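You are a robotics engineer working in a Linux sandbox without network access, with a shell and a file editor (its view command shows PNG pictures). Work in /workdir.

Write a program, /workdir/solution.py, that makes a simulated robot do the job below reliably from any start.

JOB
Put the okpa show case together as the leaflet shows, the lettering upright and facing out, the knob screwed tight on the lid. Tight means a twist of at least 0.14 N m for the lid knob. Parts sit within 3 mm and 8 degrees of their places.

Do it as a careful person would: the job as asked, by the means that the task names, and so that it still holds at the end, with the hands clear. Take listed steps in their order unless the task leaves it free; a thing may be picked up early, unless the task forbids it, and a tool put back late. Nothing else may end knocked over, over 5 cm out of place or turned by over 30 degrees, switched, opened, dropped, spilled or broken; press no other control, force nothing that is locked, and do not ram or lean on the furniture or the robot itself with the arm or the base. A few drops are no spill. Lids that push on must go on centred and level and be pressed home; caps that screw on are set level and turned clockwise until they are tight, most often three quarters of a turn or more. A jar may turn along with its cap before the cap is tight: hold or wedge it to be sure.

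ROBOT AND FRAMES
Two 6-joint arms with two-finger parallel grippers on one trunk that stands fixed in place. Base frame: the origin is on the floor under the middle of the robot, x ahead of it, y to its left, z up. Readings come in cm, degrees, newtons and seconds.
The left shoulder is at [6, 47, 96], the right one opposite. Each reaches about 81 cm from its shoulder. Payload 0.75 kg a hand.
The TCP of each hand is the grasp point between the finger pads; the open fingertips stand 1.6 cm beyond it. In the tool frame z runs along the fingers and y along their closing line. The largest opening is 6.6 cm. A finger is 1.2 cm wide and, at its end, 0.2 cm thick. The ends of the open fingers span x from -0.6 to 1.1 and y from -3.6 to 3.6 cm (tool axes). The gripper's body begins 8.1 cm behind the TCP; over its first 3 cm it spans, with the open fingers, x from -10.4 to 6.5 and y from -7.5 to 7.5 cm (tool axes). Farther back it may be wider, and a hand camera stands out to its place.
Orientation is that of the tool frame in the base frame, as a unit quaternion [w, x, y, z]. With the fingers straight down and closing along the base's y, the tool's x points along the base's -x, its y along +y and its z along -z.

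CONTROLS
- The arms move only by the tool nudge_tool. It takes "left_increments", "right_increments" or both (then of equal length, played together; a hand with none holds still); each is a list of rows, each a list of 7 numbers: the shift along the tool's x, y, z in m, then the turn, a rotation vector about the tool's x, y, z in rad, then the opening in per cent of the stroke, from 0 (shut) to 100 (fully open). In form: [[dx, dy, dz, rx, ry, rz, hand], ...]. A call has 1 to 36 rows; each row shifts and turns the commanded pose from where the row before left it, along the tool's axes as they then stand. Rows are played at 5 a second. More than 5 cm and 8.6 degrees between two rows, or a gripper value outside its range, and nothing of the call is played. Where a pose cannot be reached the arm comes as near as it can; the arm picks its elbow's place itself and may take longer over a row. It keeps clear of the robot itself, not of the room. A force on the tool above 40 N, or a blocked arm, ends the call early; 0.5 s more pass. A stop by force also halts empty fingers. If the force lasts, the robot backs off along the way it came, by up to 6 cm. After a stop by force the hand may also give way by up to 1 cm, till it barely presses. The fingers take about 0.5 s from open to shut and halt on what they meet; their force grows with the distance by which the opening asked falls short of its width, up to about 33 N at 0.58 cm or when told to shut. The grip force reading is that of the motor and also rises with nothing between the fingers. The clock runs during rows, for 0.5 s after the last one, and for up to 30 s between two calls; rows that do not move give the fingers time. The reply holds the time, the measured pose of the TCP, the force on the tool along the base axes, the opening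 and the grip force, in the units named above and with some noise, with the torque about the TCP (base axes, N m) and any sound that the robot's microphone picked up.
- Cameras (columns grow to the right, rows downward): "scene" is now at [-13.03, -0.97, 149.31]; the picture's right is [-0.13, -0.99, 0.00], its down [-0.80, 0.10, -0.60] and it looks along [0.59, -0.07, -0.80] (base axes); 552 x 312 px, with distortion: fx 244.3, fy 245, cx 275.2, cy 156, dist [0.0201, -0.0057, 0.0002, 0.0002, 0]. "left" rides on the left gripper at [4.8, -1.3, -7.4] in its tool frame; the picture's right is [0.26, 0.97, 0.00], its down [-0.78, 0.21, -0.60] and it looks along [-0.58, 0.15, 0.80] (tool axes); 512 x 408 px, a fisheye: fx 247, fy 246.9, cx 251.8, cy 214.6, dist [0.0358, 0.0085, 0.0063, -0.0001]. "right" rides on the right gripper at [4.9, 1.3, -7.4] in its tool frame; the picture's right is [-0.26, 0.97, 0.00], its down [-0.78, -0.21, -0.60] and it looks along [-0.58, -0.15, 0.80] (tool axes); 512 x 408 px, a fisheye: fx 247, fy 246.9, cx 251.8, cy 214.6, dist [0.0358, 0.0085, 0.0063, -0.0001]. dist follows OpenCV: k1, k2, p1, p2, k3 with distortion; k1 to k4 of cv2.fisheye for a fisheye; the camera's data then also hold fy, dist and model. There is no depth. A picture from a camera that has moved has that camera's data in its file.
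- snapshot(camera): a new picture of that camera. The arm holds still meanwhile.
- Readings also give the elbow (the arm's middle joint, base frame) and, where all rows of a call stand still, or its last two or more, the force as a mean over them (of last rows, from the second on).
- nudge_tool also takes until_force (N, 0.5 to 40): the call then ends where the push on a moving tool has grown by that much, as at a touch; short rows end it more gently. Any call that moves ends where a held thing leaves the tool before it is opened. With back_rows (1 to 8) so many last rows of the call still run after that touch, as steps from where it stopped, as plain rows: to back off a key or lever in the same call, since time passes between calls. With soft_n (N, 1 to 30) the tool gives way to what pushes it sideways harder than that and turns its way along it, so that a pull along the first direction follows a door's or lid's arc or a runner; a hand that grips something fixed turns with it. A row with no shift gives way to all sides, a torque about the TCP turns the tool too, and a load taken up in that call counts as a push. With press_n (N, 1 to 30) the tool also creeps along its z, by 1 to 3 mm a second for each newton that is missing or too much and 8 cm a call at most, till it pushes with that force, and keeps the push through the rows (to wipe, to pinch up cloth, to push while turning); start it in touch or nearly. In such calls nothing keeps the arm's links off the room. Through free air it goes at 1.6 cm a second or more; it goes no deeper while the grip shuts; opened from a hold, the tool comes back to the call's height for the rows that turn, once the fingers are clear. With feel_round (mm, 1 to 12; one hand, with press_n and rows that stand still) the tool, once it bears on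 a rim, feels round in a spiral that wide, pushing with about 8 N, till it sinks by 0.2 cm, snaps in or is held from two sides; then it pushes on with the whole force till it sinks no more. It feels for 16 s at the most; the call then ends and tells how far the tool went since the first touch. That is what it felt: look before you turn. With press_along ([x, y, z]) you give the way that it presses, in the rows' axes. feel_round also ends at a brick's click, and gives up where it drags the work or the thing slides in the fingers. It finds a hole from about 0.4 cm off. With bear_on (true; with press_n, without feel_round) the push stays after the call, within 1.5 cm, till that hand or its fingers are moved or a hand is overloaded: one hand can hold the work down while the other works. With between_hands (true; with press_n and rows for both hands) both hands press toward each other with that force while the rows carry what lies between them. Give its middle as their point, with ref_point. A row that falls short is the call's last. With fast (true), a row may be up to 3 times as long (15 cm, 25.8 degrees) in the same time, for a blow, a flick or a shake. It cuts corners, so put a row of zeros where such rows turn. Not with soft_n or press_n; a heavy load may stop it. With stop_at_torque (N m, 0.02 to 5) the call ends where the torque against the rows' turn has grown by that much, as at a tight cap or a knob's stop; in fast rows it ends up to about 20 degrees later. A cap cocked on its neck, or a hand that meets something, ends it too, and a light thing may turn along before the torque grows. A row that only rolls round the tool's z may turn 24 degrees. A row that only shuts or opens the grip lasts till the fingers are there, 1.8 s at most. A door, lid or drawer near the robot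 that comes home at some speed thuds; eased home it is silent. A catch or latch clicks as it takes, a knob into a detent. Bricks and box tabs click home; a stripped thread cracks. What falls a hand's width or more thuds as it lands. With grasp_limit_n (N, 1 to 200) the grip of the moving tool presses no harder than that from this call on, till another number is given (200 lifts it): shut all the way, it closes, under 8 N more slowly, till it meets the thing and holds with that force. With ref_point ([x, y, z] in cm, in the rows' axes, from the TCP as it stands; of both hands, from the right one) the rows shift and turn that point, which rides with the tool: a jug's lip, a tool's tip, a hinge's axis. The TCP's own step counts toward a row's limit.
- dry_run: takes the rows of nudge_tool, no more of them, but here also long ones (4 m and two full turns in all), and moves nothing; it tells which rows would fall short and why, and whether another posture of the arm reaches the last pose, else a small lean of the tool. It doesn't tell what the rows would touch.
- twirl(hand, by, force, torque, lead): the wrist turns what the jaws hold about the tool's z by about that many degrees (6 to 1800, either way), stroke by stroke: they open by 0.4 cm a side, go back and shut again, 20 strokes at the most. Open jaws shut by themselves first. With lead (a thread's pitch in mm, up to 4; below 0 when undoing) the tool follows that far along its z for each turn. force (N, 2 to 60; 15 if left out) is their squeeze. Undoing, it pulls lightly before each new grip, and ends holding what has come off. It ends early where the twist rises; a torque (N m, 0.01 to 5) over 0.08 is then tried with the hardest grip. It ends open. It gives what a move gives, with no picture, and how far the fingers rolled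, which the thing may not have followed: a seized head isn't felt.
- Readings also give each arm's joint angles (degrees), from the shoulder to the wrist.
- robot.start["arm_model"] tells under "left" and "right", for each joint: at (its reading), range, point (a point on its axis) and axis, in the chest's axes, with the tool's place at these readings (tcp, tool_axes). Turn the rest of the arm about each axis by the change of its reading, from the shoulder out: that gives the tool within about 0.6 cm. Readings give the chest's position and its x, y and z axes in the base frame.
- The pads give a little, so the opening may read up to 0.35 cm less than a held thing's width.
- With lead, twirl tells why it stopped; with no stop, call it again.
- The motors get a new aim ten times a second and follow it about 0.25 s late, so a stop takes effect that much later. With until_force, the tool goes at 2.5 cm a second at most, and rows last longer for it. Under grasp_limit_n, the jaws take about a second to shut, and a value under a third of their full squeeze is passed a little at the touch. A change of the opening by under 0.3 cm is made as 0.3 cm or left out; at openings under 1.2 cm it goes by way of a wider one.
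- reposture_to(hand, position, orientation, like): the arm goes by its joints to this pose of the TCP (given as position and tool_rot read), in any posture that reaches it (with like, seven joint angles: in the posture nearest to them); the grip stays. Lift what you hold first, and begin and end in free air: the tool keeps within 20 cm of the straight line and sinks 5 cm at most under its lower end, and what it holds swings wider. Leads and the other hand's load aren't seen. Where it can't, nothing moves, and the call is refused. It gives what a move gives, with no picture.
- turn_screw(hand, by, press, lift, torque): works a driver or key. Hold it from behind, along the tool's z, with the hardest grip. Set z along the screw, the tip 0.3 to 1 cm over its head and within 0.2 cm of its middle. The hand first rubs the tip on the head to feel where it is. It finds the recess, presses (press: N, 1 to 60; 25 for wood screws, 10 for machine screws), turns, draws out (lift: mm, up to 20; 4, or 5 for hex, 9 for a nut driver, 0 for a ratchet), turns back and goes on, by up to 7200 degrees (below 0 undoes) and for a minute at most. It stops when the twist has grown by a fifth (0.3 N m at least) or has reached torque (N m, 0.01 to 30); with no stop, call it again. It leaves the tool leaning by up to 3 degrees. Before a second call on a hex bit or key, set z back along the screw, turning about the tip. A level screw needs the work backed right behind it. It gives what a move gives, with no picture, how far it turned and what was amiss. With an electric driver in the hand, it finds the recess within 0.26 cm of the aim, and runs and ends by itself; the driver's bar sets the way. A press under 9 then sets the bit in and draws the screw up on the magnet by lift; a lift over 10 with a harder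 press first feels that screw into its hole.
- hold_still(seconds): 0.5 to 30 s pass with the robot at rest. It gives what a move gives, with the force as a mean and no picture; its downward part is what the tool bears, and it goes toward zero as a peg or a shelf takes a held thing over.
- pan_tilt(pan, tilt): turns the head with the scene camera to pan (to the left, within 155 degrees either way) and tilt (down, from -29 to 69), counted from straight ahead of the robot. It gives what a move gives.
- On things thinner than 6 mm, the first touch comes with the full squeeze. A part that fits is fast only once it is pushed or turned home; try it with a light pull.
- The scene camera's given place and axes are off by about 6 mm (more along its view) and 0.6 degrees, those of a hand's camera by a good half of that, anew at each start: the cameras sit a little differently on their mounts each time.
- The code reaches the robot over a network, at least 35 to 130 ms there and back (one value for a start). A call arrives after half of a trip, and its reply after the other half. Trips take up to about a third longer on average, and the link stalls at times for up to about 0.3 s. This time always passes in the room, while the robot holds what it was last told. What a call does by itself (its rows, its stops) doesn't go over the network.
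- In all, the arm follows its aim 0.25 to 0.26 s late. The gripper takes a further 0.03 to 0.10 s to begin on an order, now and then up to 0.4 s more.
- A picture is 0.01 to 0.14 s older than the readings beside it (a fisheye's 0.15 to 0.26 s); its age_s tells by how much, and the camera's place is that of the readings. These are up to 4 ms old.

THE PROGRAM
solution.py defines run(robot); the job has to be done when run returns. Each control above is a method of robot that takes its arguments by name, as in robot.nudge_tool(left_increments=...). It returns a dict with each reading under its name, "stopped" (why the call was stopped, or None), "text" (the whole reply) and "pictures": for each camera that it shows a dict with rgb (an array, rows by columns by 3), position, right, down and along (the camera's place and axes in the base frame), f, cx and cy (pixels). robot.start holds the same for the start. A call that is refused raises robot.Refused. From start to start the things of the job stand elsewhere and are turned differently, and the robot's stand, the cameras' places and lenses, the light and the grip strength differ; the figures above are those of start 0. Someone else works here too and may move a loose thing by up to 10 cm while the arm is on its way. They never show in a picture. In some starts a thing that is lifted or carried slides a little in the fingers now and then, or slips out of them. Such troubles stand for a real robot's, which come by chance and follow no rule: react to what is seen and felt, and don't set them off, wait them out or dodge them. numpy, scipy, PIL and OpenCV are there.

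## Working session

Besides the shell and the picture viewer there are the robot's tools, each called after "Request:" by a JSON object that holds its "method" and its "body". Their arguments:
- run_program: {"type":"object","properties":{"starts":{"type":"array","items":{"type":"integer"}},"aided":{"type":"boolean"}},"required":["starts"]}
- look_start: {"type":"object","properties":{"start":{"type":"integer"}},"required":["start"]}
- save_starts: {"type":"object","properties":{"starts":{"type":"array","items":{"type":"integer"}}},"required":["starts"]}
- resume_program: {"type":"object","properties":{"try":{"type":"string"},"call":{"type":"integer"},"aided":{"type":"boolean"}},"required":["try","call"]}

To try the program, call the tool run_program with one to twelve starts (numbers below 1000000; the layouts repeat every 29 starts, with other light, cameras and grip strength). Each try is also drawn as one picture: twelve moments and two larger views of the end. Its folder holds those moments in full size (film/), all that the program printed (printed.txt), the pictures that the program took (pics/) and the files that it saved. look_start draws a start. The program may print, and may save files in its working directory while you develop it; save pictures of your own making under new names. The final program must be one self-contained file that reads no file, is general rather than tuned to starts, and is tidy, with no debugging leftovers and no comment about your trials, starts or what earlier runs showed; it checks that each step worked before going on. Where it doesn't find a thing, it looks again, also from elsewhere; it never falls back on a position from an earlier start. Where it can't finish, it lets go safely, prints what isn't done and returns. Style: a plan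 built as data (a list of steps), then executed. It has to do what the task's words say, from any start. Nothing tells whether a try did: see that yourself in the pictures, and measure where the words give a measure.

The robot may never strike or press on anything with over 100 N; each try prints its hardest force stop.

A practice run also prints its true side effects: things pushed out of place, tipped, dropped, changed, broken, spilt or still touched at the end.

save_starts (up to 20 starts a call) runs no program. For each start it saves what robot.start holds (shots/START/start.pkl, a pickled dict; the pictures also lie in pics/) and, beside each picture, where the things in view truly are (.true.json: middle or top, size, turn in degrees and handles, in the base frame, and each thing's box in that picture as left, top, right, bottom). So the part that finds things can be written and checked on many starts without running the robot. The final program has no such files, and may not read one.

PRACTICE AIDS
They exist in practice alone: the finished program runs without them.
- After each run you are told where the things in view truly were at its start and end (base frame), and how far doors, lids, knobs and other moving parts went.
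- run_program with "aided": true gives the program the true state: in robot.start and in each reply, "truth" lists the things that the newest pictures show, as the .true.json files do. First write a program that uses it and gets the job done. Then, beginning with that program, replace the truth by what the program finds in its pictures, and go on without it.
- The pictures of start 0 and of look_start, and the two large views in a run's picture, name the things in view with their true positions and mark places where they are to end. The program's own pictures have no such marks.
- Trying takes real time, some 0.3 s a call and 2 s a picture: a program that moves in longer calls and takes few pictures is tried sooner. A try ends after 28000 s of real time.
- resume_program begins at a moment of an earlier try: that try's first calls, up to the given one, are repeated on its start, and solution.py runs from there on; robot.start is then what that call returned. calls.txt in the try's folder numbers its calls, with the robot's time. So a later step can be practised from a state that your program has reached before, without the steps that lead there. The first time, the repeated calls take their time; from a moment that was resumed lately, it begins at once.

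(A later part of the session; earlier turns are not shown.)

```bash
cd /workdir && cat src/c8_job.py src/c9_skills.py
```

```text
# ------------------------------------------------------------------------------------------ the job

class Part(Thing):
    def __init__(self, world, name, parent, local, covariance, kind):
        super().__init__(world, name, parent, local, covariance, kind.shape)
        self.kind, self.seat = kind, None


@dataclass
class Transfer:
    """How a part gets to its seat: directly, or by way of a pose at which it changes hands or grasps."""
    part: Part
    base: Thing
    seat: np.ndarray
    pick: Hold
    place: Hold
    cost: float
    relay: np.ndarray | None = None


RESTING = spread(0.6, 0.6, 0.02, 0.03, 0.03, 3)


class Workshop(Robot):
    """The robot with what it knows of the table, and its ways of moving about there."""

    def __init__(self, link):
        super().__init__(link)
        world = self.world
        self.table = Thing(world, 'table', None, shift(z=74), spread(0.001, 0.001, 0.4, 0.05, 0.05, 0.001), Shape([], [TABLE], []))
        self.plinth = Thing(world, 'plinth', self.table, np.eye(4), RESTING, plinth_shape())
        self.leaflet = Thing(world, 'leaflet', self.table, np.eye(4), RESTING, leaflet_shape())
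        self.boards = [Thing(world, name, self.table, np.eye(4), RESTING, board_shape(rack))
                       for name, rack in (('post board', POST_RACK), ('pane board', PANE_RACK))]
        post, short, long = post_kind(), pane_kind(SHORT_PANE), pane_kind(LONG_PANE)
        self.posts = [Part(world, 'post', self.boards[0], stand, spread(0.05, 0.05, 0.02, 0.3, 0.3, 1), post) for stand in POST_STANDS]
        self.lettered, *self.short_panes, self.plain = self.panes = [
            Part(world, name, self.boards[1], stand, spread(0.15, 0.05, 0.02, 0.5, 0.05, 0.3), kind) for name, kind, stand
            in zip(('lettered pane', 'short pane', 'short pane', 'plain pane'), (long, short, short, long), PANE_STANDS)]
        self.frame, self.lid, self.knob = [Part(world, name, self.table, np.eye(4), RESTING, kind) for name, kind
                                           in (('top frame', frame_kind()), ('lid', lid_kind()), ('knob', knob_kind()))]
        self.parts = self.posts + self.panes + [self.frame, self.lid, self.knob]

    def other(self, arm):
        return self.left if arm is self.right else self.right

    def space(self, without=(), arm=None):
        """Everything that stands about, and the given arm with what it holds."""
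        things = [self.table, self.plinth, self.leaflet, *self.boards, *self.parts]
        boxes = [box for thing in things if thing not in without and not isinstance(thing.parent, Arm) for box in boxes_of(thing)]
        beside = [(board.pose, block(22, 22, 0, height, 21, (gap + 22) * side))
                  for board, side in zip(self.boards, (1, -1)) for gap, height in ((17, 5), (22, 13))]
        if arm is not None:
            boxes += arm_boxes(arm) + (boxes_of(arm.held) if arm.held and arm.held not in without else [])
        return Space(boxes + beside + [(np.eye(4), PLATFORM)])

    def home(self, arm):
        return shift(30, 40 * arm.side, 106) @ pointing(-25 * arm.side, 10)

    def travel(self, arm, goal, without=()):
        """Goes to a true tool pose by a clear way; the other arm steps aside if it has to."""
        other, load = self.other(arm), None if arm.held is None else apply(arm.held.local, arm.held.shape.points(2.0))
        opening = arm.opening if arm.held else max(arm.opening, arm.grip * STROKE / 100)
        if other.held is None and Space(arm_boxes(other)).room(arm, [arm.posture(goal)], opening, load)[0] < 4:
            self.park(other)
        try:
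            waypoints = route(arm, goal, self.space(without, other), opening, load)
        except Trouble:
            if other.held or apart(other.pose, self.home(other))[0] < 5:
                raise
            self.park(other)
            waypoints = route(arm, goal, self.space(without, other), opening, load)
        self.follow({arm: [q for leg in zip(waypoints, waypoints[1:]) for q in paced(leg, arm.side, 2.5 if arm.held else 3.5)]})

    def park(self, arm):
        waypoints = route(arm, self.home(arm), self.space(arm=self.other(arm)), arm.opening)
        self.follow({arm: [q for leg in zip(waypoints, waypoints[1:]) for q in paced(leg, arm.side)]})

    def holds(self, part, rest, rise, space, drops=(0.0,), leans=(0.0,), grasps=None):
        """All holds on a part at a resting pose, by arm and grasp."""
        found = {}
        for arm, (i, (grasp, _)), lean in itertools.product(self.arms, enumerate(part.kind.grasps), leans):
            if (grasps is None or grasps(grasp)) and not (lean and (arm, i) in found and found[arm, i].cost < 1.5):
                way = hold(arm, part.kind, grasp, rest, rise, space, drops, turn('x', lean))
                if way is not None and ((arm, i) not in found or way.cost < found[arm, i].cost):
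                    found[arm, i] = way
        return found

    def transfers(self, part, base, seats):
        """The best way to bring a part to one of its seats, given in the frame of the base."""
        kind, space = part.kind, self.space([part])
        costs = [cost for _, cost in kind.grasps]
        picks = self.holds(part, part.pose, kind.stand_depth + 1, space, leans=kind.leans)
        places = [(seat, key, place) for seat in seats
                  for key, place in self.holds(part, base.pose @ seat, kind.seat_depth + HOVER, space, kind.drops).items()]
        options = [Transfer(part, base, seat, picks[key], place, costs[key[1]] + picks[key].cost + place.cost)
                   for seat, key, place in places if key in picks]
        best = min(options, key=lambda option: option.cost, default=None)
        relays = [(RELAY_COST + 0.6 * costs[i] + pick.cost + costs[key[1]] + place.cost, i, key[1], seat, pick, place)
                  for (arm, i), pick in picks.items() for seat, key, place in places if arm is not key[0]]
        shares, tries = {}, 0
        for cost, i, k, seat, pick, place in sorted(relays, key=lambda relay: relay[0]):
            if tries > 40 or (best is not None and best.cost < cost):
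                break
            if i not in shares:
                shares[i] = sharing(kind, pick.grasp)
            if shares[i][k]:
                tries, at = tries + 1, meeting(kind, pick, place, space)
                if at is not None:
                    return Transfer(part, base, seat, pick, place, cost, at)
        return best

    def goal_for_plinth(self):
        def raised(seat, kind):
            return shift(z=kind.seat_depth + HOVER) @ seat

        lid_seat = FRAME_SEAT @ LID_SEAT
        jobs = [(post.kind.grasps, raised(seat, post.kind), 1, RELAY_COST) for post, seat in zip(self.posts, POST_SEATS)]
        jobs += [(pane.kind.grasps, raised(seat, pane.kind), -1, RELAY_COST)
                 for pane, seat in zip(self.short_panes + [self.plain, self.lettered], SHORT_SEATS + LONG_SEATS)]
        jobs += [(self.frame.kind.grasps, raised(FRAME_SEAT, self.frame.kind), 1, np.inf),
                 ([(grasp, 2 * cost) for grasp, cost in self.lid.kind.grasps], raised(lid_seat, self.lid.kind), -1, np.inf),
                 (upright(self.knob.kind.grasps)[:1], raised(lid_seat @ KNOB_SEAT, self.knob.kind), 1, 0.7)]
        return work_place(self.plinth, self.boards, jobs + 2 * jobs[-1:])


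class Assembler(Workshop):
    """The skills: looking, fetching, handing over and setting in."""

    def regard(self, arm, *focus):
        """One picture, matched first to the large things and then to those in focus; returns what was seen."""
        large = [thing for thing in (self.plinth, self.frame, *self.boards) if not isinstance(thing.parent, Arm)]
        return self.look(arm, large + [thing for thing in focus if thing not in large])

    def watch(self, arm, points, busy, normal=None):
        """Brings an arm's camera to where it sees these points, clear of the other arm's coming tool poses."""
        worker, points = self.other(arm), np.array(points)
        boxes = [box for tool in busy for box in arm_boxes(worker, worker.posture(tool))]
        spaces, target = (self.space(arm=worker), Space(boxes)), points.mean(0)
        solids = [planes for member in self.world.members if member is not arm for planes in member.solids()]
        fingers = [ConvexHull(finger_corners(STROKE, side)).equations for side in (1, -1)]
        toward = heading(pose(np.c_[target - shoulder(arm.side), Y, Z]))
        options = []
        for tool in [arm.pose] + [shift(*target) @ pointing(toward + swing, tilt) @ shift(2, 0, -distance)
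                                  for swing in range(-80, 81, 20) for tilt in (15, 30, 45, 60, 72) for distance in (13, 18, 24, 31)]:
            cost = strain(arm, arm.posture(tool))[0] if stretch(tool, arm.side) < REACH else np.inf
            if np.isfinite(cost):
                eye, local = (tool @ arm.camera.local)[:3, 3], apply(inv(tool), points)
                ahead = unit(apply(inv(arm.camera.local), local))[:, 2] > np.cos(np.radians(44))
                seen = ahead & ~hidden(points, eye, solids) & ~hidden(local, arm.camera.local[:3, 3], fingers)
                aslant = 0 if normal is None else 3 * max(0.0, 0.8 - abs(unit(eye - target) @ normal))
                options.append((aslant + 0.3 * cost + np.linalg.norm(eye - target) / 20 + 3 * (1 - seen.mean()) + 0.15 * bool(options), tool))
        arm.grip = 100.0
        for _, tool in sorted(options, key=lambda option: option[0]):
            if min(space.room(arm, [arm.posture(tool)], STROKE)[0] for space in spaces) > 3:
                if apart(tool, arm.pose)[0] > 0.5 or arm.opening < STROKE - 0.5:
                    self.travel(arm, tool)
                return

    def settle(self, arm, goal, tolerance):
        for _ in range(4):
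            distance, angle = apart(arm.pose, goal)
            if distance < tolerance and angle < 6 * tolerance:
                break
            self.glide(arm, goal, 0.8)

    def holding(self, arm, part):
        return abs(arm.opening - part.kind.width + 0.08) < min(0.35, part.kind.width / 2)

    def approach(self, part, way):
        """Brings the open fingers round a part, looking as they near it."""
        arm = way.arm
        arm.grip = 100 * part.kind.opening / STROKE
        self.travel(arm, way.tool(part.pose) @ way.exit)
        self.regard(arm, part)
        self.glide(arm, way.tool(part.pose) @ exp(0.4 * log(way.exit)))
        self.regard(arm, part)
        self.settle(arm, way.tool(part.pose), 0.2)
        print('  at grasp', D6(way.tool(part.pose), arm.pose), S6(self.world.doubt(arm, part)))  # DEV

    def grab(self, part, way):
        arm, kind = way.arm, part.kind
        self.approach(part, way)
        self.set_grip(arm, 0)
        if not self.holding(arm, part):
            raise Trouble(f'the fingers shut to {arm.opening:.2f} cm on the {part.name}')
        self.world.attach(part, arm)
        self.world.loosen(part, spread(0.04, 0.5, 0.04, 3, 0.7, 3), inv(part.local))
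        self.world.fuse(arm, part, way.grasp, np.diag([0, 0.03 ** -2, 0, 1, 0, 1] * np.r_[1, 1, 1, [np.radians(kind.give) ** -2] * 3]))
        arm.held = part

    def recheck(self, arm, viewers, doubt=1.0):
        """Makes sure that the part is still in hand, and measures anew how it sits there."""
        part = arm.held
        if not self.holding(arm, part):
            raise Trouble(f'the {part.name} has slipped out')
        before = part.local  # DEV
        self.world.loosen(part, spread(0.1, 0.01, 0.15, part.kind.give, 1.5, 0.3) * doubt ** 2, inv(part.local))
        for viewer in viewers:
            self.regard(viewer, *self.guides(part), part)
        print('  in hand moved', D6(inv(before), inv(part.local)), S6(self.world.doubt(arm, part)), arm.opening)  # DEV

    def guides(self, part):
        """The parts that are already built in and that this one meets."""
        meets = self.posts if part in self.panes + [self.frame] else [self.lid] if part is self.knob else []
        return [other for other in meets if other.seat is not None]

    def fetch(self, part, way):
        self.grab(part, way)
        self.glide(way.arm, way.arm.pose @ inv(way.grasp) @ shift(z=part.kind.stand_depth + 1) @ way.grasp, 0.5)
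        self.recheck(way.arm, [way.arm])

    def release(self, arm, width, way):
        self.set_grip(arm, width)
        arm.held = None
        self.glide(arm, arm.pose @ way)

    def hand_over(self, move):
        giver = move.pick.arm
        self.travel(giver, move.relay @ inv(move.part.local))
        self.recheck(giver, [giver])
        self.grab(move.part, replace(move.place, exit=EXITS[0]))
        self.release(giver, move.part.kind.opening, EXITS[0])
        self.recheck(move.place.arm, self.arms)

    def target(self, move):
        """The pose of the seat, shifted to where the tops of the posts that guide the part truly stand."""
        seat = move.base.pose @ move.seat
        feet, errors = apply(seat, np.c_[move.part.kind.feet, np.zeros(len(move.part.kind.feet))]), []
        for post in self.guides(move.part):
            top, due = (apply(at, [0, 0, POST_LENGTH]) for at in (post.pose, post.parent.pose @ post.seat))
            if post in self.posts and np.linalg.norm((feet - due)[:, :2], axis=1).min() < 2:
                errors.append((top - due) * [1, 1, 0])
        return shift(*np.mean(errors, 0)) @ seat if errors else seat

    def tool_for(self, move, height):
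        return shift(z=height) @ self.target(move) @ inv(move.part.local)

    def misfit(self, move):
        """How far the part's feet are beside their places, and how high the highest is above its own."""
        feet = np.c_[move.part.kind.feet, np.zeros(len(move.part.kind.feet))]
        errors = apply(inv(self.target(move)) @ move.part.pose, feet) - feet
        return np.abs(errors[:, :2]).max(), errors[:, 2].max()

    def press(self, arm, goal, step=0.4, **options):
        return self.play({arm: arm.aims(arm.line(goal, step, 2))}, **options)

    def push(self, move, height, step):
        """Lowers the part toward this height over its seat; what it meets may shove the case a little."""
        self.press(move.place.arm, self.tool_for(move, height), step)
        self.world.loosen(self.plinth, spread(0.2, 0.2, 0, 0, 0, 0.7))

    def enter(self, move, viewers):
        """Holds the part over its seat and dips it; tells whether it went in or landed on the rim."""
        arm, depth = move.place.arm, move.part.kind.seat_depth
        self.glide(arm, self.tool_for(move, depth + 0.7), 0.4)
        self.recheck(arm, viewers, 0.5)
        for _ in range(5):
            self.glide(arm, self.tool_for(move, depth + 0.35), 0.3)
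            print('   line', D6(self.target(move), move.part.pose))  # DEV
            if self.misfit(move)[0] < 0.13:
                break
        self.push(move, depth - 1.2, 0.35)
        print('  felt', D6(self.target(move), move.part.pose), '%.2f' % (self.misfit(move)[1] - depth), arm.force)  # DEV
        if self.misfit(move)[1] > depth - 0.25:
            return False
        self.recheck(arm, viewers[::-1][:1], 1.5)
        print('  dip', D6(self.target(move), move.part.pose), '%.2f' % (self.misfit(move)[1] - depth), arm.force)  # DEV
        return self.misfit(move)[1] < depth - 0.52

    def insert(self, move):
        part, arm, depth = move.part, move.place.arm, move.part.kind.seat_depth
        helper, seat = self.other(arm), self.target(move)
        self.travel(arm, self.tool_for(move, depth + HOVER))
        busy = [self.tool_for(move, height) @ way for height in (0, depth / 2, depth) for way in (np.eye(4), move.place.exit)]
        self.watch(helper, apply(seat, part.kind.sights), busy, seat[:3, 1] if part in self.panes else None)
        self.recheck(arm, (arm, helper), 2.0)
        if not any(self.enter(move, (arm, helper)) for _ in range(10)):
            raise Trouble(f'the {part.name} does not go in')
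        for height in [height for height in (10.5, 7, 3) if move.place.drop < height < depth] + [move.place.drop - 0.7]:
            self.push(move, height, 0.6)
            print('  down', height, D6(self.target(move), part.pose), arm.force)  # DEV

    def let_go(self, move):
        part, arm = move.part, move.place.arm
        self.press(arm, arm.pose)
        self.release(arm, part.kind.opening, move.place.exit)
        self.world.put(part, move.base, move.seat, spread(0.1, 0.1, 0.3, 1, 1, 1))
        seen = [part in self.regard(viewer, part) for viewer in (self.other(arm), arm)]
        print('  left', seen, D6(move.seat, part.local), S6(self.world.doubt(part, move.base)))  # DEV
        part.seat = move.seat
        self.world.put(part, move.base, move.seat, spread(0.04, 0.04, 0.02, 0.2, 0.2, 0.5))

    def twirl(self, arm, **options):
        reply = self.take(self.link.twirl(hand=arm.name, **options))
        arm.anchor()
        return reply

    def tighten(self):
        knob = self.knob
        ways = self.holds(knob, knob.pose, 0, self.space([knob]), grasps=lambda grasp: grasp[2, 2] < -0.999).values()
        if not ways:
            raise Trouble('the knob is out of reach from above')
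        way = min(ways, key=lambda option: option.cost + abs(option.arm.posture(option.tool(knob.pose))[5]) / 200)
        self.approach(knob, way)
        for _ in range(2):
            reply = self.twirl(way.arm, by=1080, torque=0.22, lead=1.0)
            print('twirl', reply['text'], tr(self.link, knob))  # DEV
        self.glide(way.arm, way.arm.pose @ way.exit)
        self.world.loosen(knob, spread(0.03, 0.03, 0.3, 0, 0, 0))
        self.world.loosen(self.plinth, spread(0.2, 0.2, 0, 0, 0, 3))
        self.regard(way.arm, self.lid, knob)
        print('screwed', P6(knob.local), P6(self.plinth.pose))  # DEV

    def fit(self, parts, base, seats):
        """Brings the handiest of these parts to the handiest of these seats."""
        moves = [move for move in (self.transfers(part, base, seats) for part in parts if part.seat is None) if move]
        if not moves:
            raise Trouble(f'no way to bring the {parts[0].name} to its place')
        move = min(moves, key=lambda option: option.cost)
        print(describe(move))  # DEV
        self.fetch(move.part, move.pick)
        if move.relay is not None:
            self.hand_over(move)
        self.insert(move)
        self.let_go(move)
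        return move

    def socket_grips(self):
        """For each arm a tool pose, in the plinth's frame, with the shut fingers' tip at the mouth of a socket."""
        space, options = self.space([self.plinth]), {}
        for arm, corner in itertools.product(self.arms, CORNERS):
            mouth = self.plinth.pose @ shift(*SOCKET_AT * corner, PLINTH_TOP)
            toward = heading(pose(np.c_[mouth[:3, 3] - shoulder(arm.side), Y, Z]))
            for tilt, swing in itertools.product(range(10, 41, 5), (0, -20, 20)):
                tool = shift(*mouth[:3, 3]) @ pointing(toward + swing, tilt) @ shift(-0.35, 0, -1.56)
                postures = [arm.posture(shift(z=height) @ tool) for height in (-1, 5)]
                cost = strain(arm, postures).max() + (tilt / 25) ** 2 + abs(swing) / 100
                if stretch(shift(z=5) @ tool, arm.side) < REACH and space.room(arm, postures, 0).min() > 0:
                    options.setdefault(arm, []).append((cost, corner, tool))
        pairs = sorted(itertools.product(*[options.get(arm, []) for arm in self.arms]), key=lambda pair: pair[0][0] + pair[1][0])
        for (_, corner, left), (_, other, right) in pairs:
            if corner != other and Space(gripper_boxes(left, 0)).hand_room([right], 0)[0] > 3:
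                return {self.left: inv(self.plinth.pose) @ left, self.right: inv(self.plinth.pose) @ right}
        raise Trouble('the plinth is out of reach')

    def draw_plinth(self, goal):
        plinth, grips = self.plinth, self.socket_grips()
        for arm, grip in grips.items():
            arm.grip = 0.0
            self.travel(arm, shift(z=5) @ plinth.pose @ grip)
            for height in (1.5, 0.6):
                self.regard(arm)
                self.glide(arm, shift(z=height) @ plinth.pose @ grip, 0.6)
            self.press(arm, plinth.pose @ grip @ shift(z=1.1))
        tools = {arm: arm.pose for arm in grips}
        tips = {arm: apply(inv(plinth.pose) @ arm.pose, [0.35, 0, 1]) for arm in grips}
        self.play({arm: arm.aims([arm.posture(shift(*apply(at, tips[arm]) - apply(plinth.pose, tips[arm])) @ tools[arm])
                                  for at in between(plinth.pose, goal, 0.8, 2)]) for arm in grips})
        self.world.put(plinth, self.table, inv(self.table.pose) @ goal, RESTING)
        self.follow({arm: arm.line(shift(z=4) @ arm.pose @ shift(z=-2)) for arm in grips})
        for arm in grips:
            self.regard(arm)
```

```bash
cd /workdir && cat dev/common.py dev/tail.py dev/e2.py
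```

```text
def truths(o):
    out=[]
    for t in o.get('truth') or []:
        if 'size' in t and not any(u['name']==t['name'] and u['centre']==t['centre'] for u in out): out.append(t)
    return out
def aided_things(r):
    w=r.world;T=truths(r.link.start);table=Thing(w,'table',None,shift(0,0,74),spread(.001,.001,.05,.01,.01,.01))
    out={}
    def add(n,t,sh,yaw=0): out[n]=Thing(w,n,table,flat(*t['centre'][:2],t['foot_top_z'][0]-74,t['yaw']+yaw),spread(.05,.05,.05,.05,.05,.4),sh)
    g=lambda n:[t for t in T if t['name']==n]
    for n,k,sh in(('plinth','show case plinth',plinth_shape()),('frame','top frame',frame_shape()),('lid','show case lid',lid_shape()),('knob','lid knob',knob_shape()),('front','lettered pane',pane_shape(LONG_PANE)),('back','long plain pane',pane_shape(LONG_PANE))):
        if g(k): add(n,g(k)[0],sh)
    for i,t in enumerate(sorted(g('corner post'),key=lambda t:t['centre'][1])): add(f'post{i}',t,post_shape())
    for i,t in enumerate(sorted(g('short pane'),key=lambda t:t['centre'][0])): add(f'short{i}',t,pane_shape(SHORT_PANE))
    out['table']=table
    return out
def jgo(r,arm,*tools):
    for t in tools: assert stretch(t,arm.side)<59.8,(stretch(t,arm.side),P6(t))
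    r.follow({arm:paced([inverse(arm.read,arm.side)]+[arm.posture(t) for t in tools],arm.side)})
def at(x,y,z,az=0,tilt=0,roll=0): return shift(x,y,z)@pointing(az,tilt,roll)
def settle(r,arm,goal,n=3,tol=.12):
    for i in range(n):
        d=D6(goal,arm.pose)
        if np.linalg.norm(d[:3])<tol and np.linalg.norm(d[3:])<.6: break
        r.glide(arm,goal,.7)
    print('  settle',arm.name,i,D6(goal,arm.pose))
def r2(d): d=np.radians(d);return np.array([[np.cos(d),-np.sin(d)],[np.sin(d),np.cos(d)]])
def aided_init(j,T,tight=False):
    g=lambda n:[t for t in T if t['name']==n];w=j.world;cov=spread(.1,.1,.02,.03,.03,.6)
    ps=sorted(g('corner post'),key=lambda t:t['centre'][1]);ya=ps[0]['yaw']
    L=np.mean([p['centre'][:2] for p in ps],0)-r2(ya)@[12.55,1.5];w.put(j.boards[0],j.table,flat(*L,0,ya),cov)
    p=g('lettered pane')[0];yb=p['yaw']+90;R=np.array(p['centre'][:2])-r2(yb)@[3.6,0];w.put(j.boards[1],j.table,flat(*R,0,yb),cov)
    for n,x in(('show case plinth',j.plinth),('top frame',j.frame),('show case lid',j.lid),('lid knob',j.knob)):
        t=g(n)[0];w.put(x,j.table,flat(*t['centre'][:2],t['foot_top_z'][0]-74,t['yaw']),cov)
    w.put(j.leaflet,j.table,flat((L[0]+R[0])/2+21,(L[1]+R[1])/2,0,0)@turn('y',LEAFLET_LEAN),cov)
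def describe(t):
    if t is None: return 'NONE'
    def gs(h):
        g=h.grasp;return '%s tilt %.0f%s at %s c%.1f%s'%(h.arm.name[0],np.degrees(np.arccos(-g[2,2].clip(-1,1))),'^' if g[2,0]>.01 else '',np.round(g[:3,3],1),h.cost,' drop %.0f'%h.drop if h.drop else '')
    return '%-13s cost %.1f seat %s | '%(t.part.name,t.cost,np.round(t.seat[:2,3],1))+gs(t.pick)+(' c%.1f d%.0f'%(t.place.cost,t.place.drop) if t.relay is None else ' => '+gs(t.place)+' via %s'%np.round(P6(t.relay)[[0,1,5]]))


# ---- development harness
import pickle, time, os, traceback
np.set_printoptions(precision=2, suppress=True, linewidth=190)
class Logged:
    def __init__(s, r):
        s.r = r; s.start = r.start; s.Refused = r.Refused; s.log = [('start', {}, r.start)]; s.truth = {}; s.note(r.start)
    def note(s, o):
        s.last = o
        for t in o.get('truth') or []: pass
    def __getattr__(s, n):
        def f(**k):
            o = getattr(s.r, n)(**k); s.log.append((n, k, o)); s.note(o)
            odd = [l for l in o['text'].split('\n') if not l.startswith(('t:', 'left_', 'right_', 'chest', 'head')) and 'allow a turn' not in l]
            if odd and n != 'snapshot' and VERBOSE: print('  !!', len(s.log) - 1, n, o['stopped'], odd)
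            return o
        return f
VERBOSE = True
SEEN = []
def _seen(self, picture, camera, thing, result, good):
    n = len(LINK.log) - 1
    if result is None:
        SEEN.append((n, camera.name, thing.name, None, None, good)); return
    SEEN.append((n, camera.name, thing.name, picture.project(apply(inv(result.camera), result.probe.point)), result.found, good))
    if VERBOSE > 1 or not good: print('   see', n, camera.name, thing.name, '%.2f %d' % (result.share, result.count), good)
World.seen = _seen
def P6(m):
    return np.r_[m[:3, 3], Rotation.from_matrix(m[:3, :3]).as_euler('ZYX', degrees=True)[::-1]]
def D6(a, b):
    c = log(inv(a) @ b); return np.r_[c[:3], np.degrees(c[3:])]
def S6(c):
    return np.sqrt(np.diag(c)) * [1, 1, 1, 57.3, 57.3, 57.3]
import builtins
_F = []
def print(*a, **k):
    if _F: builtins.print(*a, file=_F[0], flush=True)
    else: builtins.print(*a, **k)
def run(robot):
    global LINK
    _F.append(open('dev.txt', 'w'))
    LINK = Logged(robot)
    try: main(LINK)
    except Exception as e: print(traceback.format_exc()); builtins.print(len(LINK.log) - 1, repr(e)[:150])
    finally: pickle.dump(dict(log=LINK.log, seen=SEEN), open('log.pkl', 'wb'))

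import sys, io, types
class _U(pickle.Unpickler):
    def find_class(s, m, n): return globals()[n] if m == 'sol' else super().find_class(m, n)
def checkpoint(j):
    mod = sys.modules.setdefault('sol', types.ModuleType('sol'))
    for n, c in list(globals().items()):
        if isinstance(c, type) and c.__module__ in (__name__, 'sol'): c.__module__ = 'sol'; setattr(mod, n, c)
    link, j.link = j.link, None
    n = len(link.log) - 1 + getattr(j, 'base_call', 0)
    pickle.dump(j, open(f'state{n}.pkl', 'wb')); j.link = link
    print('CHECKPOINT', n)
def restore(link, blob, n):
    import base64, zlib
    j = _U(io.BytesIO(zlib.decompress(base64.b85decode(blob)))).load(); j.link = link; j.base_call = n
    return j
def tr(link,part):
    T=[u for u in truths(link.last) if part.name.split()[-1] in u['name'] and 'board' not in u['name']]
    T=sorted(T,key=lambda u:np.linalg.norm(np.array(u['centre'][:2])-part.pose[:2,3]))[:1]
    return [{k:v for k,v in u.items() if k not in('box','size')} for u in T]
def main(link):
    j=Assembler(link);L,R=j.arms;w=j.world
    for a in j.arms: j.follow({a:paced([a.joints,a.posture(at(a.pose[0,3],a.pose[1,3],106)),a.posture(j.home(a))],a.side)})
    o=link.snapshot(camera='scene');aided_init(j,truths(o));j.regard(None)
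    for a in j.arms:
        j.regard(a);j.travel(a,at(38,22*a.side,100,-35*a.side,15));j.regard(a)
    g=j.goal_for_plinth();j.draw_plinth(g);print('plinth',P6(g),P6(j.plinth.pose));checkpoint(j)
    far=lambda seats,side:sorted(seats,key=lambda s:-np.linalg.norm((g@s)[:3,3]-shoulder(side)))
    def do(*a):
        m=j.fit(*a);print('  truth',tr(link,m.part),P6(m.part.pose));checkpoint(j)
    for seat in far(POST_SEATS,1): do(j.posts,j.plinth,[seat])
    for p,seat in zip(j.short_panes,far(SHORT_SEATS,-1)): do([p],j.plinth,[seat,seat@HALF_TURN])
    o,f=far(LONG_SEATS,-1)
    do([j.plain],j.plinth,[o,o@HALF_TURN]);do([j.lettered],j.plinth,[f])
    do([j.frame],j.plinth,[FRAME_SEAT,FRAME_SEAT@HALF_TURN])
    do([j.lid],j.frame,[LID_SEAT,LID_SEAT@HALF_TURN])
    do([j.knob],j.lid,[KNOB_SEAT@turn('z',a) for a in range(0,360,72)])
    j.tighten()
    for a in j.arms: j.park(a)
```

View /workdir/start0/pics/000_scene.png

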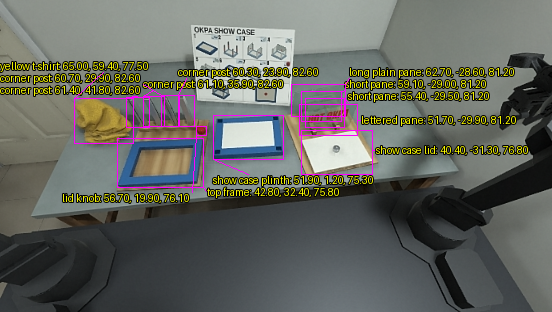

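```bash
cd /workdir && ls runs runs/012_start9 shots/0 shots/0/pics pics | head -80; cat dev/off.py dev/replay.py dev/lv.py dev/layouts.py dev/g1.py dev/b8.py dev/calls.py dev/tru.py
```

```text
pics:
a.png
b.png
c.png
s0.png
sheet0.png
sheet1.png

runs:
002_start1
004_start0
005_start0
006_start2
007_start0
008_start0
009_start1
010_start1
010_start3
011_start1
011_start12
011_start13
011_start2
012_start10
012_start11
012_start14
012_start15
012_start3
012_start4
012_start5
012_start6
012_start7
012_start9

runs/012_start9:
calls.txt
dev.txt
film
film.png
log.pkl
pics
printed.txt
solution.py
state101.pkl
state126.pkl
state187.pkl
state214.pkl
state254.pkl
state26.pkl
state283.pkl
state310.pkl
state345.pkl
state372.pkl
state50.pkl
state76.pkl

shots/0:
pics
start.pkl

shots/0/pics:
000_left.json
000_left.png
000_left.true.json
000_right.json
000_right.png
000_right.true.json
000_scene.json
000_scene.png
000_scene.true.json
"""offline helpers: exec the development build and walk a log"""
import glob,pickle,sys,os
os.chdir('/workdir');sys.path.insert(0,'/workdir/dev')
_src=''.join(open(f).read() for f in sorted(glob.glob('src/c*.py'))+['dev/common.py','dev/tail.py'])
open('/tmp/lib.py','w').write(_src);sys.path.insert(0,'/tmp')
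import lib
from lib import *
from builtins import print
from sheet import sheet
def load(run):
    return pickle.load(open(glob.glob(f'/workdir/runs/{int(run):03d}_*')[0]+'/log.pkl','rb'))['log']
class Fake:
    Refused=Exception
    def __init__(s,start): s.start=start;s.log=[0]
def offline(log):
    lib.LINK=Fake(log[0][2]);lib.VERBOSE=0;World.seen=lambda *a:None
    return Robot(lib.LINK)
def overlay(pic,C,shape,solids=(),scale=2,box=None,col=(0,255,0),img=None,spacing=3):
    if img is None: img=cv2.resize(pic.rgb.astype(np.uint8),None,fx=scale,fy=scale,interpolation=cv2.INTER_CUBIC)
    p=probes(shape,C,pic,solids,spacing)
    if p is not None:
        for u in (pic.project(apply(inv(C),p.point))+.5)*scale-.5: cv2.circle(img,(int(u[0]+.5),int(u[1]+.5)),0 if scale<3 else 1,col,-1)
    return img
def dims(make,d,views,its=8,sd=.15,verbose=True):
    """views: (picture, C, cov, other solids)"""
    d=np.array(d,float);d0=d.copy()
    for it in range(its):
        H=np.eye(len(d))/sd**2;g=-(d-d0)/sd**2;sh=make(d);st=[];out=[]
        for pic,C,cov,sol in views:
            so=sol+[box_planes(*b) for b in sh.screens]
            m=match(pic,sh,C,cov,so)
            if m is None or m.count<10: out.append(None);continue
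            out.append(m);p=m.probe;px,n,offs,G,L=scan(pic,m.camera,p,3);e,q=nearest_edges(offs,G,L)
            t=np.array([np.linalg.norm(x-sh.edges[k].start)/np.linalg.norm(sh.edges[k].end-sh.edges[k].start) for x,k in zip(p.point,p.edge)])
            def pr(s,x):
                P=np.array([s.edges[k].start*(1-u)+s.edges[k].end*u for k,u in zip(p.edge,t)]);return (pic.project(apply(inv(m.camera@exp(x)),P))*n).sum(1)
            b=pr(sh,np.zeros(6));Jd=np.array([pr(make(d+1e-4*v),np.zeros(6))-b for v in np.eye(len(d))]).T/1e-4;Jc=np.array([pr(sh,1e-5*v)-b for v in np.eye(6)]).T/1e-5
            w=np.minimum(1,8/np.bincount(p.edge)[p.edge])*q**2/(1+(e/(1.5 if it<3 else .7))**2)**2/.3**2;pri=np.linalg.inv(cov)
            Hc=Jc.T@(Jc*w[:,None])+pri;Xc=Jc.T@(Jd*w[:,None])
            H+=Jd.T@(Jd*w[:,None])-Xc.T@np.linalg.solve(Hc,Xc);g+=Jd.T@(w*e)-Xc.T@np.linalg.solve(Hc,Jc.T@(w*e)-pri@log(inv(C)@m.camera))
            st.append((m.share,np.sqrt(np.mean(e[m.found]**2))))
        d=d+np.linalg.solve(H,g)
        if verbose and it in(0,its-2,its-1): print(np.round(d,3).tolist(),np.mean(st,0),len(st))
    print(' sd',np.round(np.sqrt(np.diag(np.linalg.inv(H))),3).tolist());return d,out
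"""replay.py RUNDIR : exact offline replay of a run, recording every match and move -> /tmp/rec_RUN.pkl"""
import sys,pickle,os,io,contextlib,numpy as np
run=sys.argv[1];log=pickle.load(open(f'/workdir/runs/{run}/log.pkl','rb'))['log']
os.makedirs('/tmp/rp'+run,exist_ok=True);os.chdir('/tmp/rp'+run)
import types;m=types.ModuleType('sol');sys.modules['sol']=m;G=m.__dict__
exec(compile(open(f'/workdir/runs/{run}/solution.py').read(),'solution.py','exec'),G)
class R:
    Refused=RuntimeError;start=log[0][2];i=0
    def __getattr__(s,n):
        def f(**k):
            s.i+=1;assert log[s.i][0]==n,(s.i,n,log[s.i][0]);return log[s.i][2]
        return f
r=R();rec=[];orig=G['match'];W=G['World'];om=W.measure;cur={}
def measure(self,picture,camera,thing,*a,**k):
    cur.update(cam=camera.name,thing=thing.name,parent=thing.parent.name,pose=thing.pose,local=thing.local,campose=camera.pose);return om(self,picture,camera,thing,*a,**k)
def match(picture,shape,guess,cov,solids,*a,**k):
    o=orig(picture,shape,guess,cov,solids,*a,**k)
    rec.append(dict(cur,n=r.i,guess=guess,cov=cov,solids=solids,res=None if o is None else (o.camera,o.share,o.count,o.information)));return o
W.measure=measure;G['match']=match
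moves=[];op=G['Robot'].play
def play(self,aims,*a,**k):
    pre={arm:(G['inverse'](arm.read,arm.side),G['inverse'](arm.aim,arm.side),arm.sag.copy()) for arm in aims}
    o=op(self,aims,*a,**k)
    for arm in aims: moves.append(dict(n=r.i,arm=arm.name,q0=pre[arm][0],a0=pre[arm][1],sag=pre[arm][2],drag=arm.drag.copy(),aims=np.array([G['inverse'](x,arm.side) for x in aims[arm]]),q=G['inverse'](arm.read,arm.side),why=sys._getframe(1).f_code.co_name,up=sys._getframe(2).f_code.co_name+' '+sys._getframe(3).f_code.co_name,held=arm.held and arm.held.name,stop=o,force=arm.force,pose=arm.pose))
    return o
G['Robot'].play=play
with contextlib.redirect_stdout(io.StringIO()) as out: G['run'](r)
print(run,r.i,len(log)-1,out.getvalue()[-200:]);pickle.dump(rec,open(f'/tmp/rec_{run}.pkl','wb'));pickle.dump(moves,open(f'/tmp/mov_{run}.pkl','wb'))
"""lv.py RUN cols scale [-o] call[:x0,y0,x1,y1] ...  (hand pictures turned by 180)"""
import sys,pickle,cv2,numpy as np; sys.path.insert(0,'/workdir/dev')
from sheet import sheet
import glob
run=sys.argv[1]
if not run.startswith('runs'): run=glob.glob(f'/workdir/runs/{int(run):03d}_*')[0]
D=pickle.load(open(run+'/log.pkl','rb'));log=D['log']
args=sys.argv[4:];ov='-o' in args;args=[a for a in args if a!='-o']
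if not args: print([(i,k['camera'][0]) for i,(n,k,o) in enumerate(log) if n=='snapshot']);sys.exit()
ims=[];sc=float(sys.argv[3])
for a in args:
    i,_,box=a.partition(':');i=int(i);n,k,o=log[i];cam=k['camera'];im=o['pictures'][cam]['rgb'].copy();H,W=im.shape[:2]
    if cam!='scene': im=im[::-1,::-1].copy()
    x0,y0,x1,y1=map(int,box.split(',')) if box else (0,0,W,H)
    s=sc if not box else sc*512/(x1-x0)
    im=cv2.resize(im[y0:y1,x0:x1],None,fx=s,fy=s,interpolation=cv2.INTER_CUBIC if s>1 else cv2.INTER_AREA)
    if ov:
        for m,c,t,uv,f,good in D['seen']:
            if m==i and uv is not None:
                if cam!='scene': uv=np.array([W-1,H-1])-uv
                for u,g in zip((uv-[x0,y0]+.5)*s-.5,f): cv2.circle(im,(int(u[0]+.5),int(u[1]+.5)),1,((0,255,0) if good else (255,255,0)) if g else (255,0,0),-1)
    cv2.putText(im,f'{i}{cam[0]}',(3,14),0,.5,(255,255,0));ims.append(im)
sheet(ims,'/workdir/pics/a.png',int(sys.argv[2]),1)
import json,numpy as np
def truth(i):
    T={}
    for c in ['scene','left','right']:
        for t in json.load(open(f'/workdir/shots/{i}/pics/000_{c}.true.json'))['things']: T.setdefault((t['name'],tuple(t['centre'])),t)
    return list(T.values())
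def r2(d): d=np.radians(d);return np.array([[np.cos(d),-np.sin(d)],[np.sin(d),np.cos(d)]])
def layout(i):
    T=truth(i);g=lambda n:[t for t in T if t['name']==n]
    ps=sorted(g('corner post'),key=lambda t:-t['centre'][1]);ya=ps[3]['yaw']
    L=np.mean([p['centre'][:2] for p in ps],0)-r2(ya)@[12.55,1.5]
    p=g('lettered pane')[0];yb=p['yaw']+90;R=np.array(p['centre'][:2])-r2(yb)@[3.6,0]
    pl=g('show case plinth')[0]
    return dict(L=(L,ya),R=(R,yb),P=(np.array(pl['centre'][:2]),pl['yaw']),edge=28 if L[0]>45.5 else 23)
import sys,glob,pickle,numpy as np;sys.path.insert(0,'/workdir/dev')
from off import *
from layouts import truth
np.set_printoptions(precision=2,suppress=True,linewidth=220)
rows={}
for i in range(29):
    s=pickle.load(open(f'shots/{i}/start.pkl','rb'));P=Picture(s['pictures']['scene']);T=truth(i);g=lambda n:[t for t in T if t['name']==n][0]
    col=lambda pts:np.median(P.colours(P.project(apply(inv(P.given),np.array(pts,float)))[None]).reshape(-1,3),0)
    grid=np.array([(x,y,74) for x in range(28,80,2) for y in range(-70,70,2)]);c=P.colours(P.project(apply(inv(P.given),grid))[None])[0]
    tab=np.median(c,0)
    at=lambda n,pts:apply(flat(*g(n)['centre'][:2],g(n)['foot_top_z'][0],g(n)['yaw']),pts)
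    d=dict(table=tab,inlay=col(at('show case plinth',[(0,0,2.6),(4,2,2.6),(-4,-2,2.6)])),rim=col(at('show case plinth',[(11.5,0,2.6),(-11.5,0,2.6),(0,8,2.6),(0,-8,2.6)])),
      wood=col(at('top frame',[(0,0,0),(5,2,0),(-5,-2,0),(5,-2,0),(-5,2,0)])),lid=col(at('show case lid',[(6,4,1.3),(-6,4,1.3),(6,-4,1.3)])),knob=col(at('lid knob',[(0,0,1.5)])))
    for k,v in d.items(): rows.setdefault(k,[]).append(v)
tab=np.array(rows['table'])
print('table',tab.min(0),tab.max(0))
for k,v in rows.items():
    v=np.array(v);r=v/tab;l=np.log(r.mean(1));br=(r[:,2]-r[:,0])/r.sum(1);rg=(r[:,0]-r[:,1])/r.sum(1)
    print(k,'light',np.percentile(l,[0,10,50,90,100]),'b-r',np.percentile(br,[0,10,50,90,100]),'r-g',np.percentile(rg,[0,10,50,90,100]))
F=[]
for f in sorted(glob.glob('/tmp/mov_012*')):
    for x in pickle.load(open(f,'rb')):
        if x['why']=='follow' and x['held'] and 'start6' not in f and 'start14' not in f: F.append((x['force'][2],x['up'],f[13:-4],x['n'],x['held']))
print(np.percentile([f[0] for f in F],[0,5,50,95,99,100]),sorted(F)[-6:])
import sys,time;sys.path.insert(0,'/workdir/dev')
from off import *
from layouts import truth
for i in map(int,sys.argv[1:]):
    t0=time.time();s=pickle.load(open(f'shots/{i}/start.pkl','rb'));offline([(0,0,s)]);j=Workshop(lib.LINK);aided_init(j,truth(i));w=j.world
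    g=j.goal_for_plinth();print('==',i,P6(j.plinth.pose)[[0,1,5]],'->',P6(g)[[0,1,5]],end=' ');j.plinth.local=inv(j.table.pose)@g
    def do(opts,base):
        t=min([o for o in opts if o],key=lambda o:o.cost,default=None)
        if os.environ.get('V'): print('\n  ',describe(t),end='')
        else: print('NONE' if t is None else '%s%.1f%s'%(t.part.name[0],t.cost,'R' if t.relay is not None else ''),end=' ')
        if t: t.part.parent=base;t.part.local=t.seat;t.part.seat=t.seat
        return t
    far=lambda seats,side:sorted(seats,key=lambda s:-np.linalg.norm((g@s)[:3,3]-shoulder(side)))
    for seat in far(POST_SEATS,1): do([j.transfers(p,j.plinth,[seat]) for p in j.posts if p.seat is None],j.plinth)
    for p,seat in zip(j.short_panes,far(SHORT_SEATS,-1)): do([j.transfers(p,j.plinth,[seat,seat@HALF_TURN])],j.plinth)
    a=j.transfers(j.lettered,j.plinth,LONG_SEATS);o=[s for s in LONG_SEATS if a is None or s is not a.seat][0]
    do([j.transfers(j.plain,j.plinth,[o,o@HALF_TURN])],j.plinth)
    if a: do([j.transfers(j.lettered,j.plinth,[a.seat])],j.plinth)
    else: print('NONE')
    do([j.transfers(j.frame,j.plinth,[FRAME_SEAT,FRAME_SEAT@HALF_TURN])],j.plinth);j.frame.parent=j.plinth;j.frame.local=FRAME_SEAT
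    do([j.transfers(j.lid,j.frame,[LID_SEAT,LID_SEAT@HALF_TURN])],j.frame);j.lid.parent=j.frame;j.lid.local=LID_SEAT
    do([j.transfers(j.knob,j.lid,[KNOB_SEAT@turn('z',a) for a in range(0,360,72)])],j.lid)
    sp=j.space([j.knob]);up=lambda g:g[2,2]<-.999
    H=j.holds(j.knob,j.lid.pose@KNOB_SEAT,2.6,sp,grasps=up)
    print('screw',{a.name[0]:round(float(min([h.cost for k,h in H.items() if k[0] is a],default=99)),1) for a in j.arms},' t %.0f'%(time.time()-t0),flush=True)
import sys,pickle,glob,numpy as np
run=glob.glob(f'/workdir/runs/{int(sys.argv[1]):03d}_*{sys.argv[2]}')[0];log=pickle.load(open(run+'/log.pkl','rb'))['log']
for i in range(int(sys.argv[3]),min(int(sys.argv[4])+1,len(log))):
    n,k,o=log[i]
    if n=='snapshot': print(i,'snap',k['camera']);continue
    s=f"{i} {n[:6]} t{o['t']:.0f} "
    for a in('left','right'):
        m=len(k.get(a+'_increments',[]))
        if m or k.get('hand')==a: s+=f"{a[0]}{m} p{np.round(o[a+'_position'],1).tolist()} f{o[a+'_contact_force']} tq{o[a+'_ft_torque']} o{o[a+'_opening']} g{o[a+'_gripper_force']} "
    print(s,[l[:150] for l in o['text'].split('\n') if not l.startswith(('t:','left_','right_','chest','head')) and 'allow a turn' not in l] or '')
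"""tru.py RUN start from to name..."""
import sys,pickle,glob
log=pickle.load(open(glob.glob(f'/workdir/runs/{int(sys.argv[1]):03d}_start{sys.argv[2]}')[0]+'/log.pkl','rb'))['log']
last=None
for i in range(int(sys.argv[3]),min(int(sys.argv[4])+1,len(log))):
    n,k,o=log[i]
    if n!='snapshot': continue
    T=[];[T.append(t) for t in o.get('truth') or [] if 'size' in t and any(a in t['name'] for a in sys.argv[5:]) and not any(u['centre']==t['centre'] for u in T)]
    s=' | '.join(f"{t['name'].split()[-1][:3]} {t['centre']} {t['yaw']:.0f} {t['tilt']}" for t in sorted(T,key=lambda t:(t['name'],round(t['centre'][0]/3),t['centre'][1])))
    if s!=last: print(i,s)
    last=s
```

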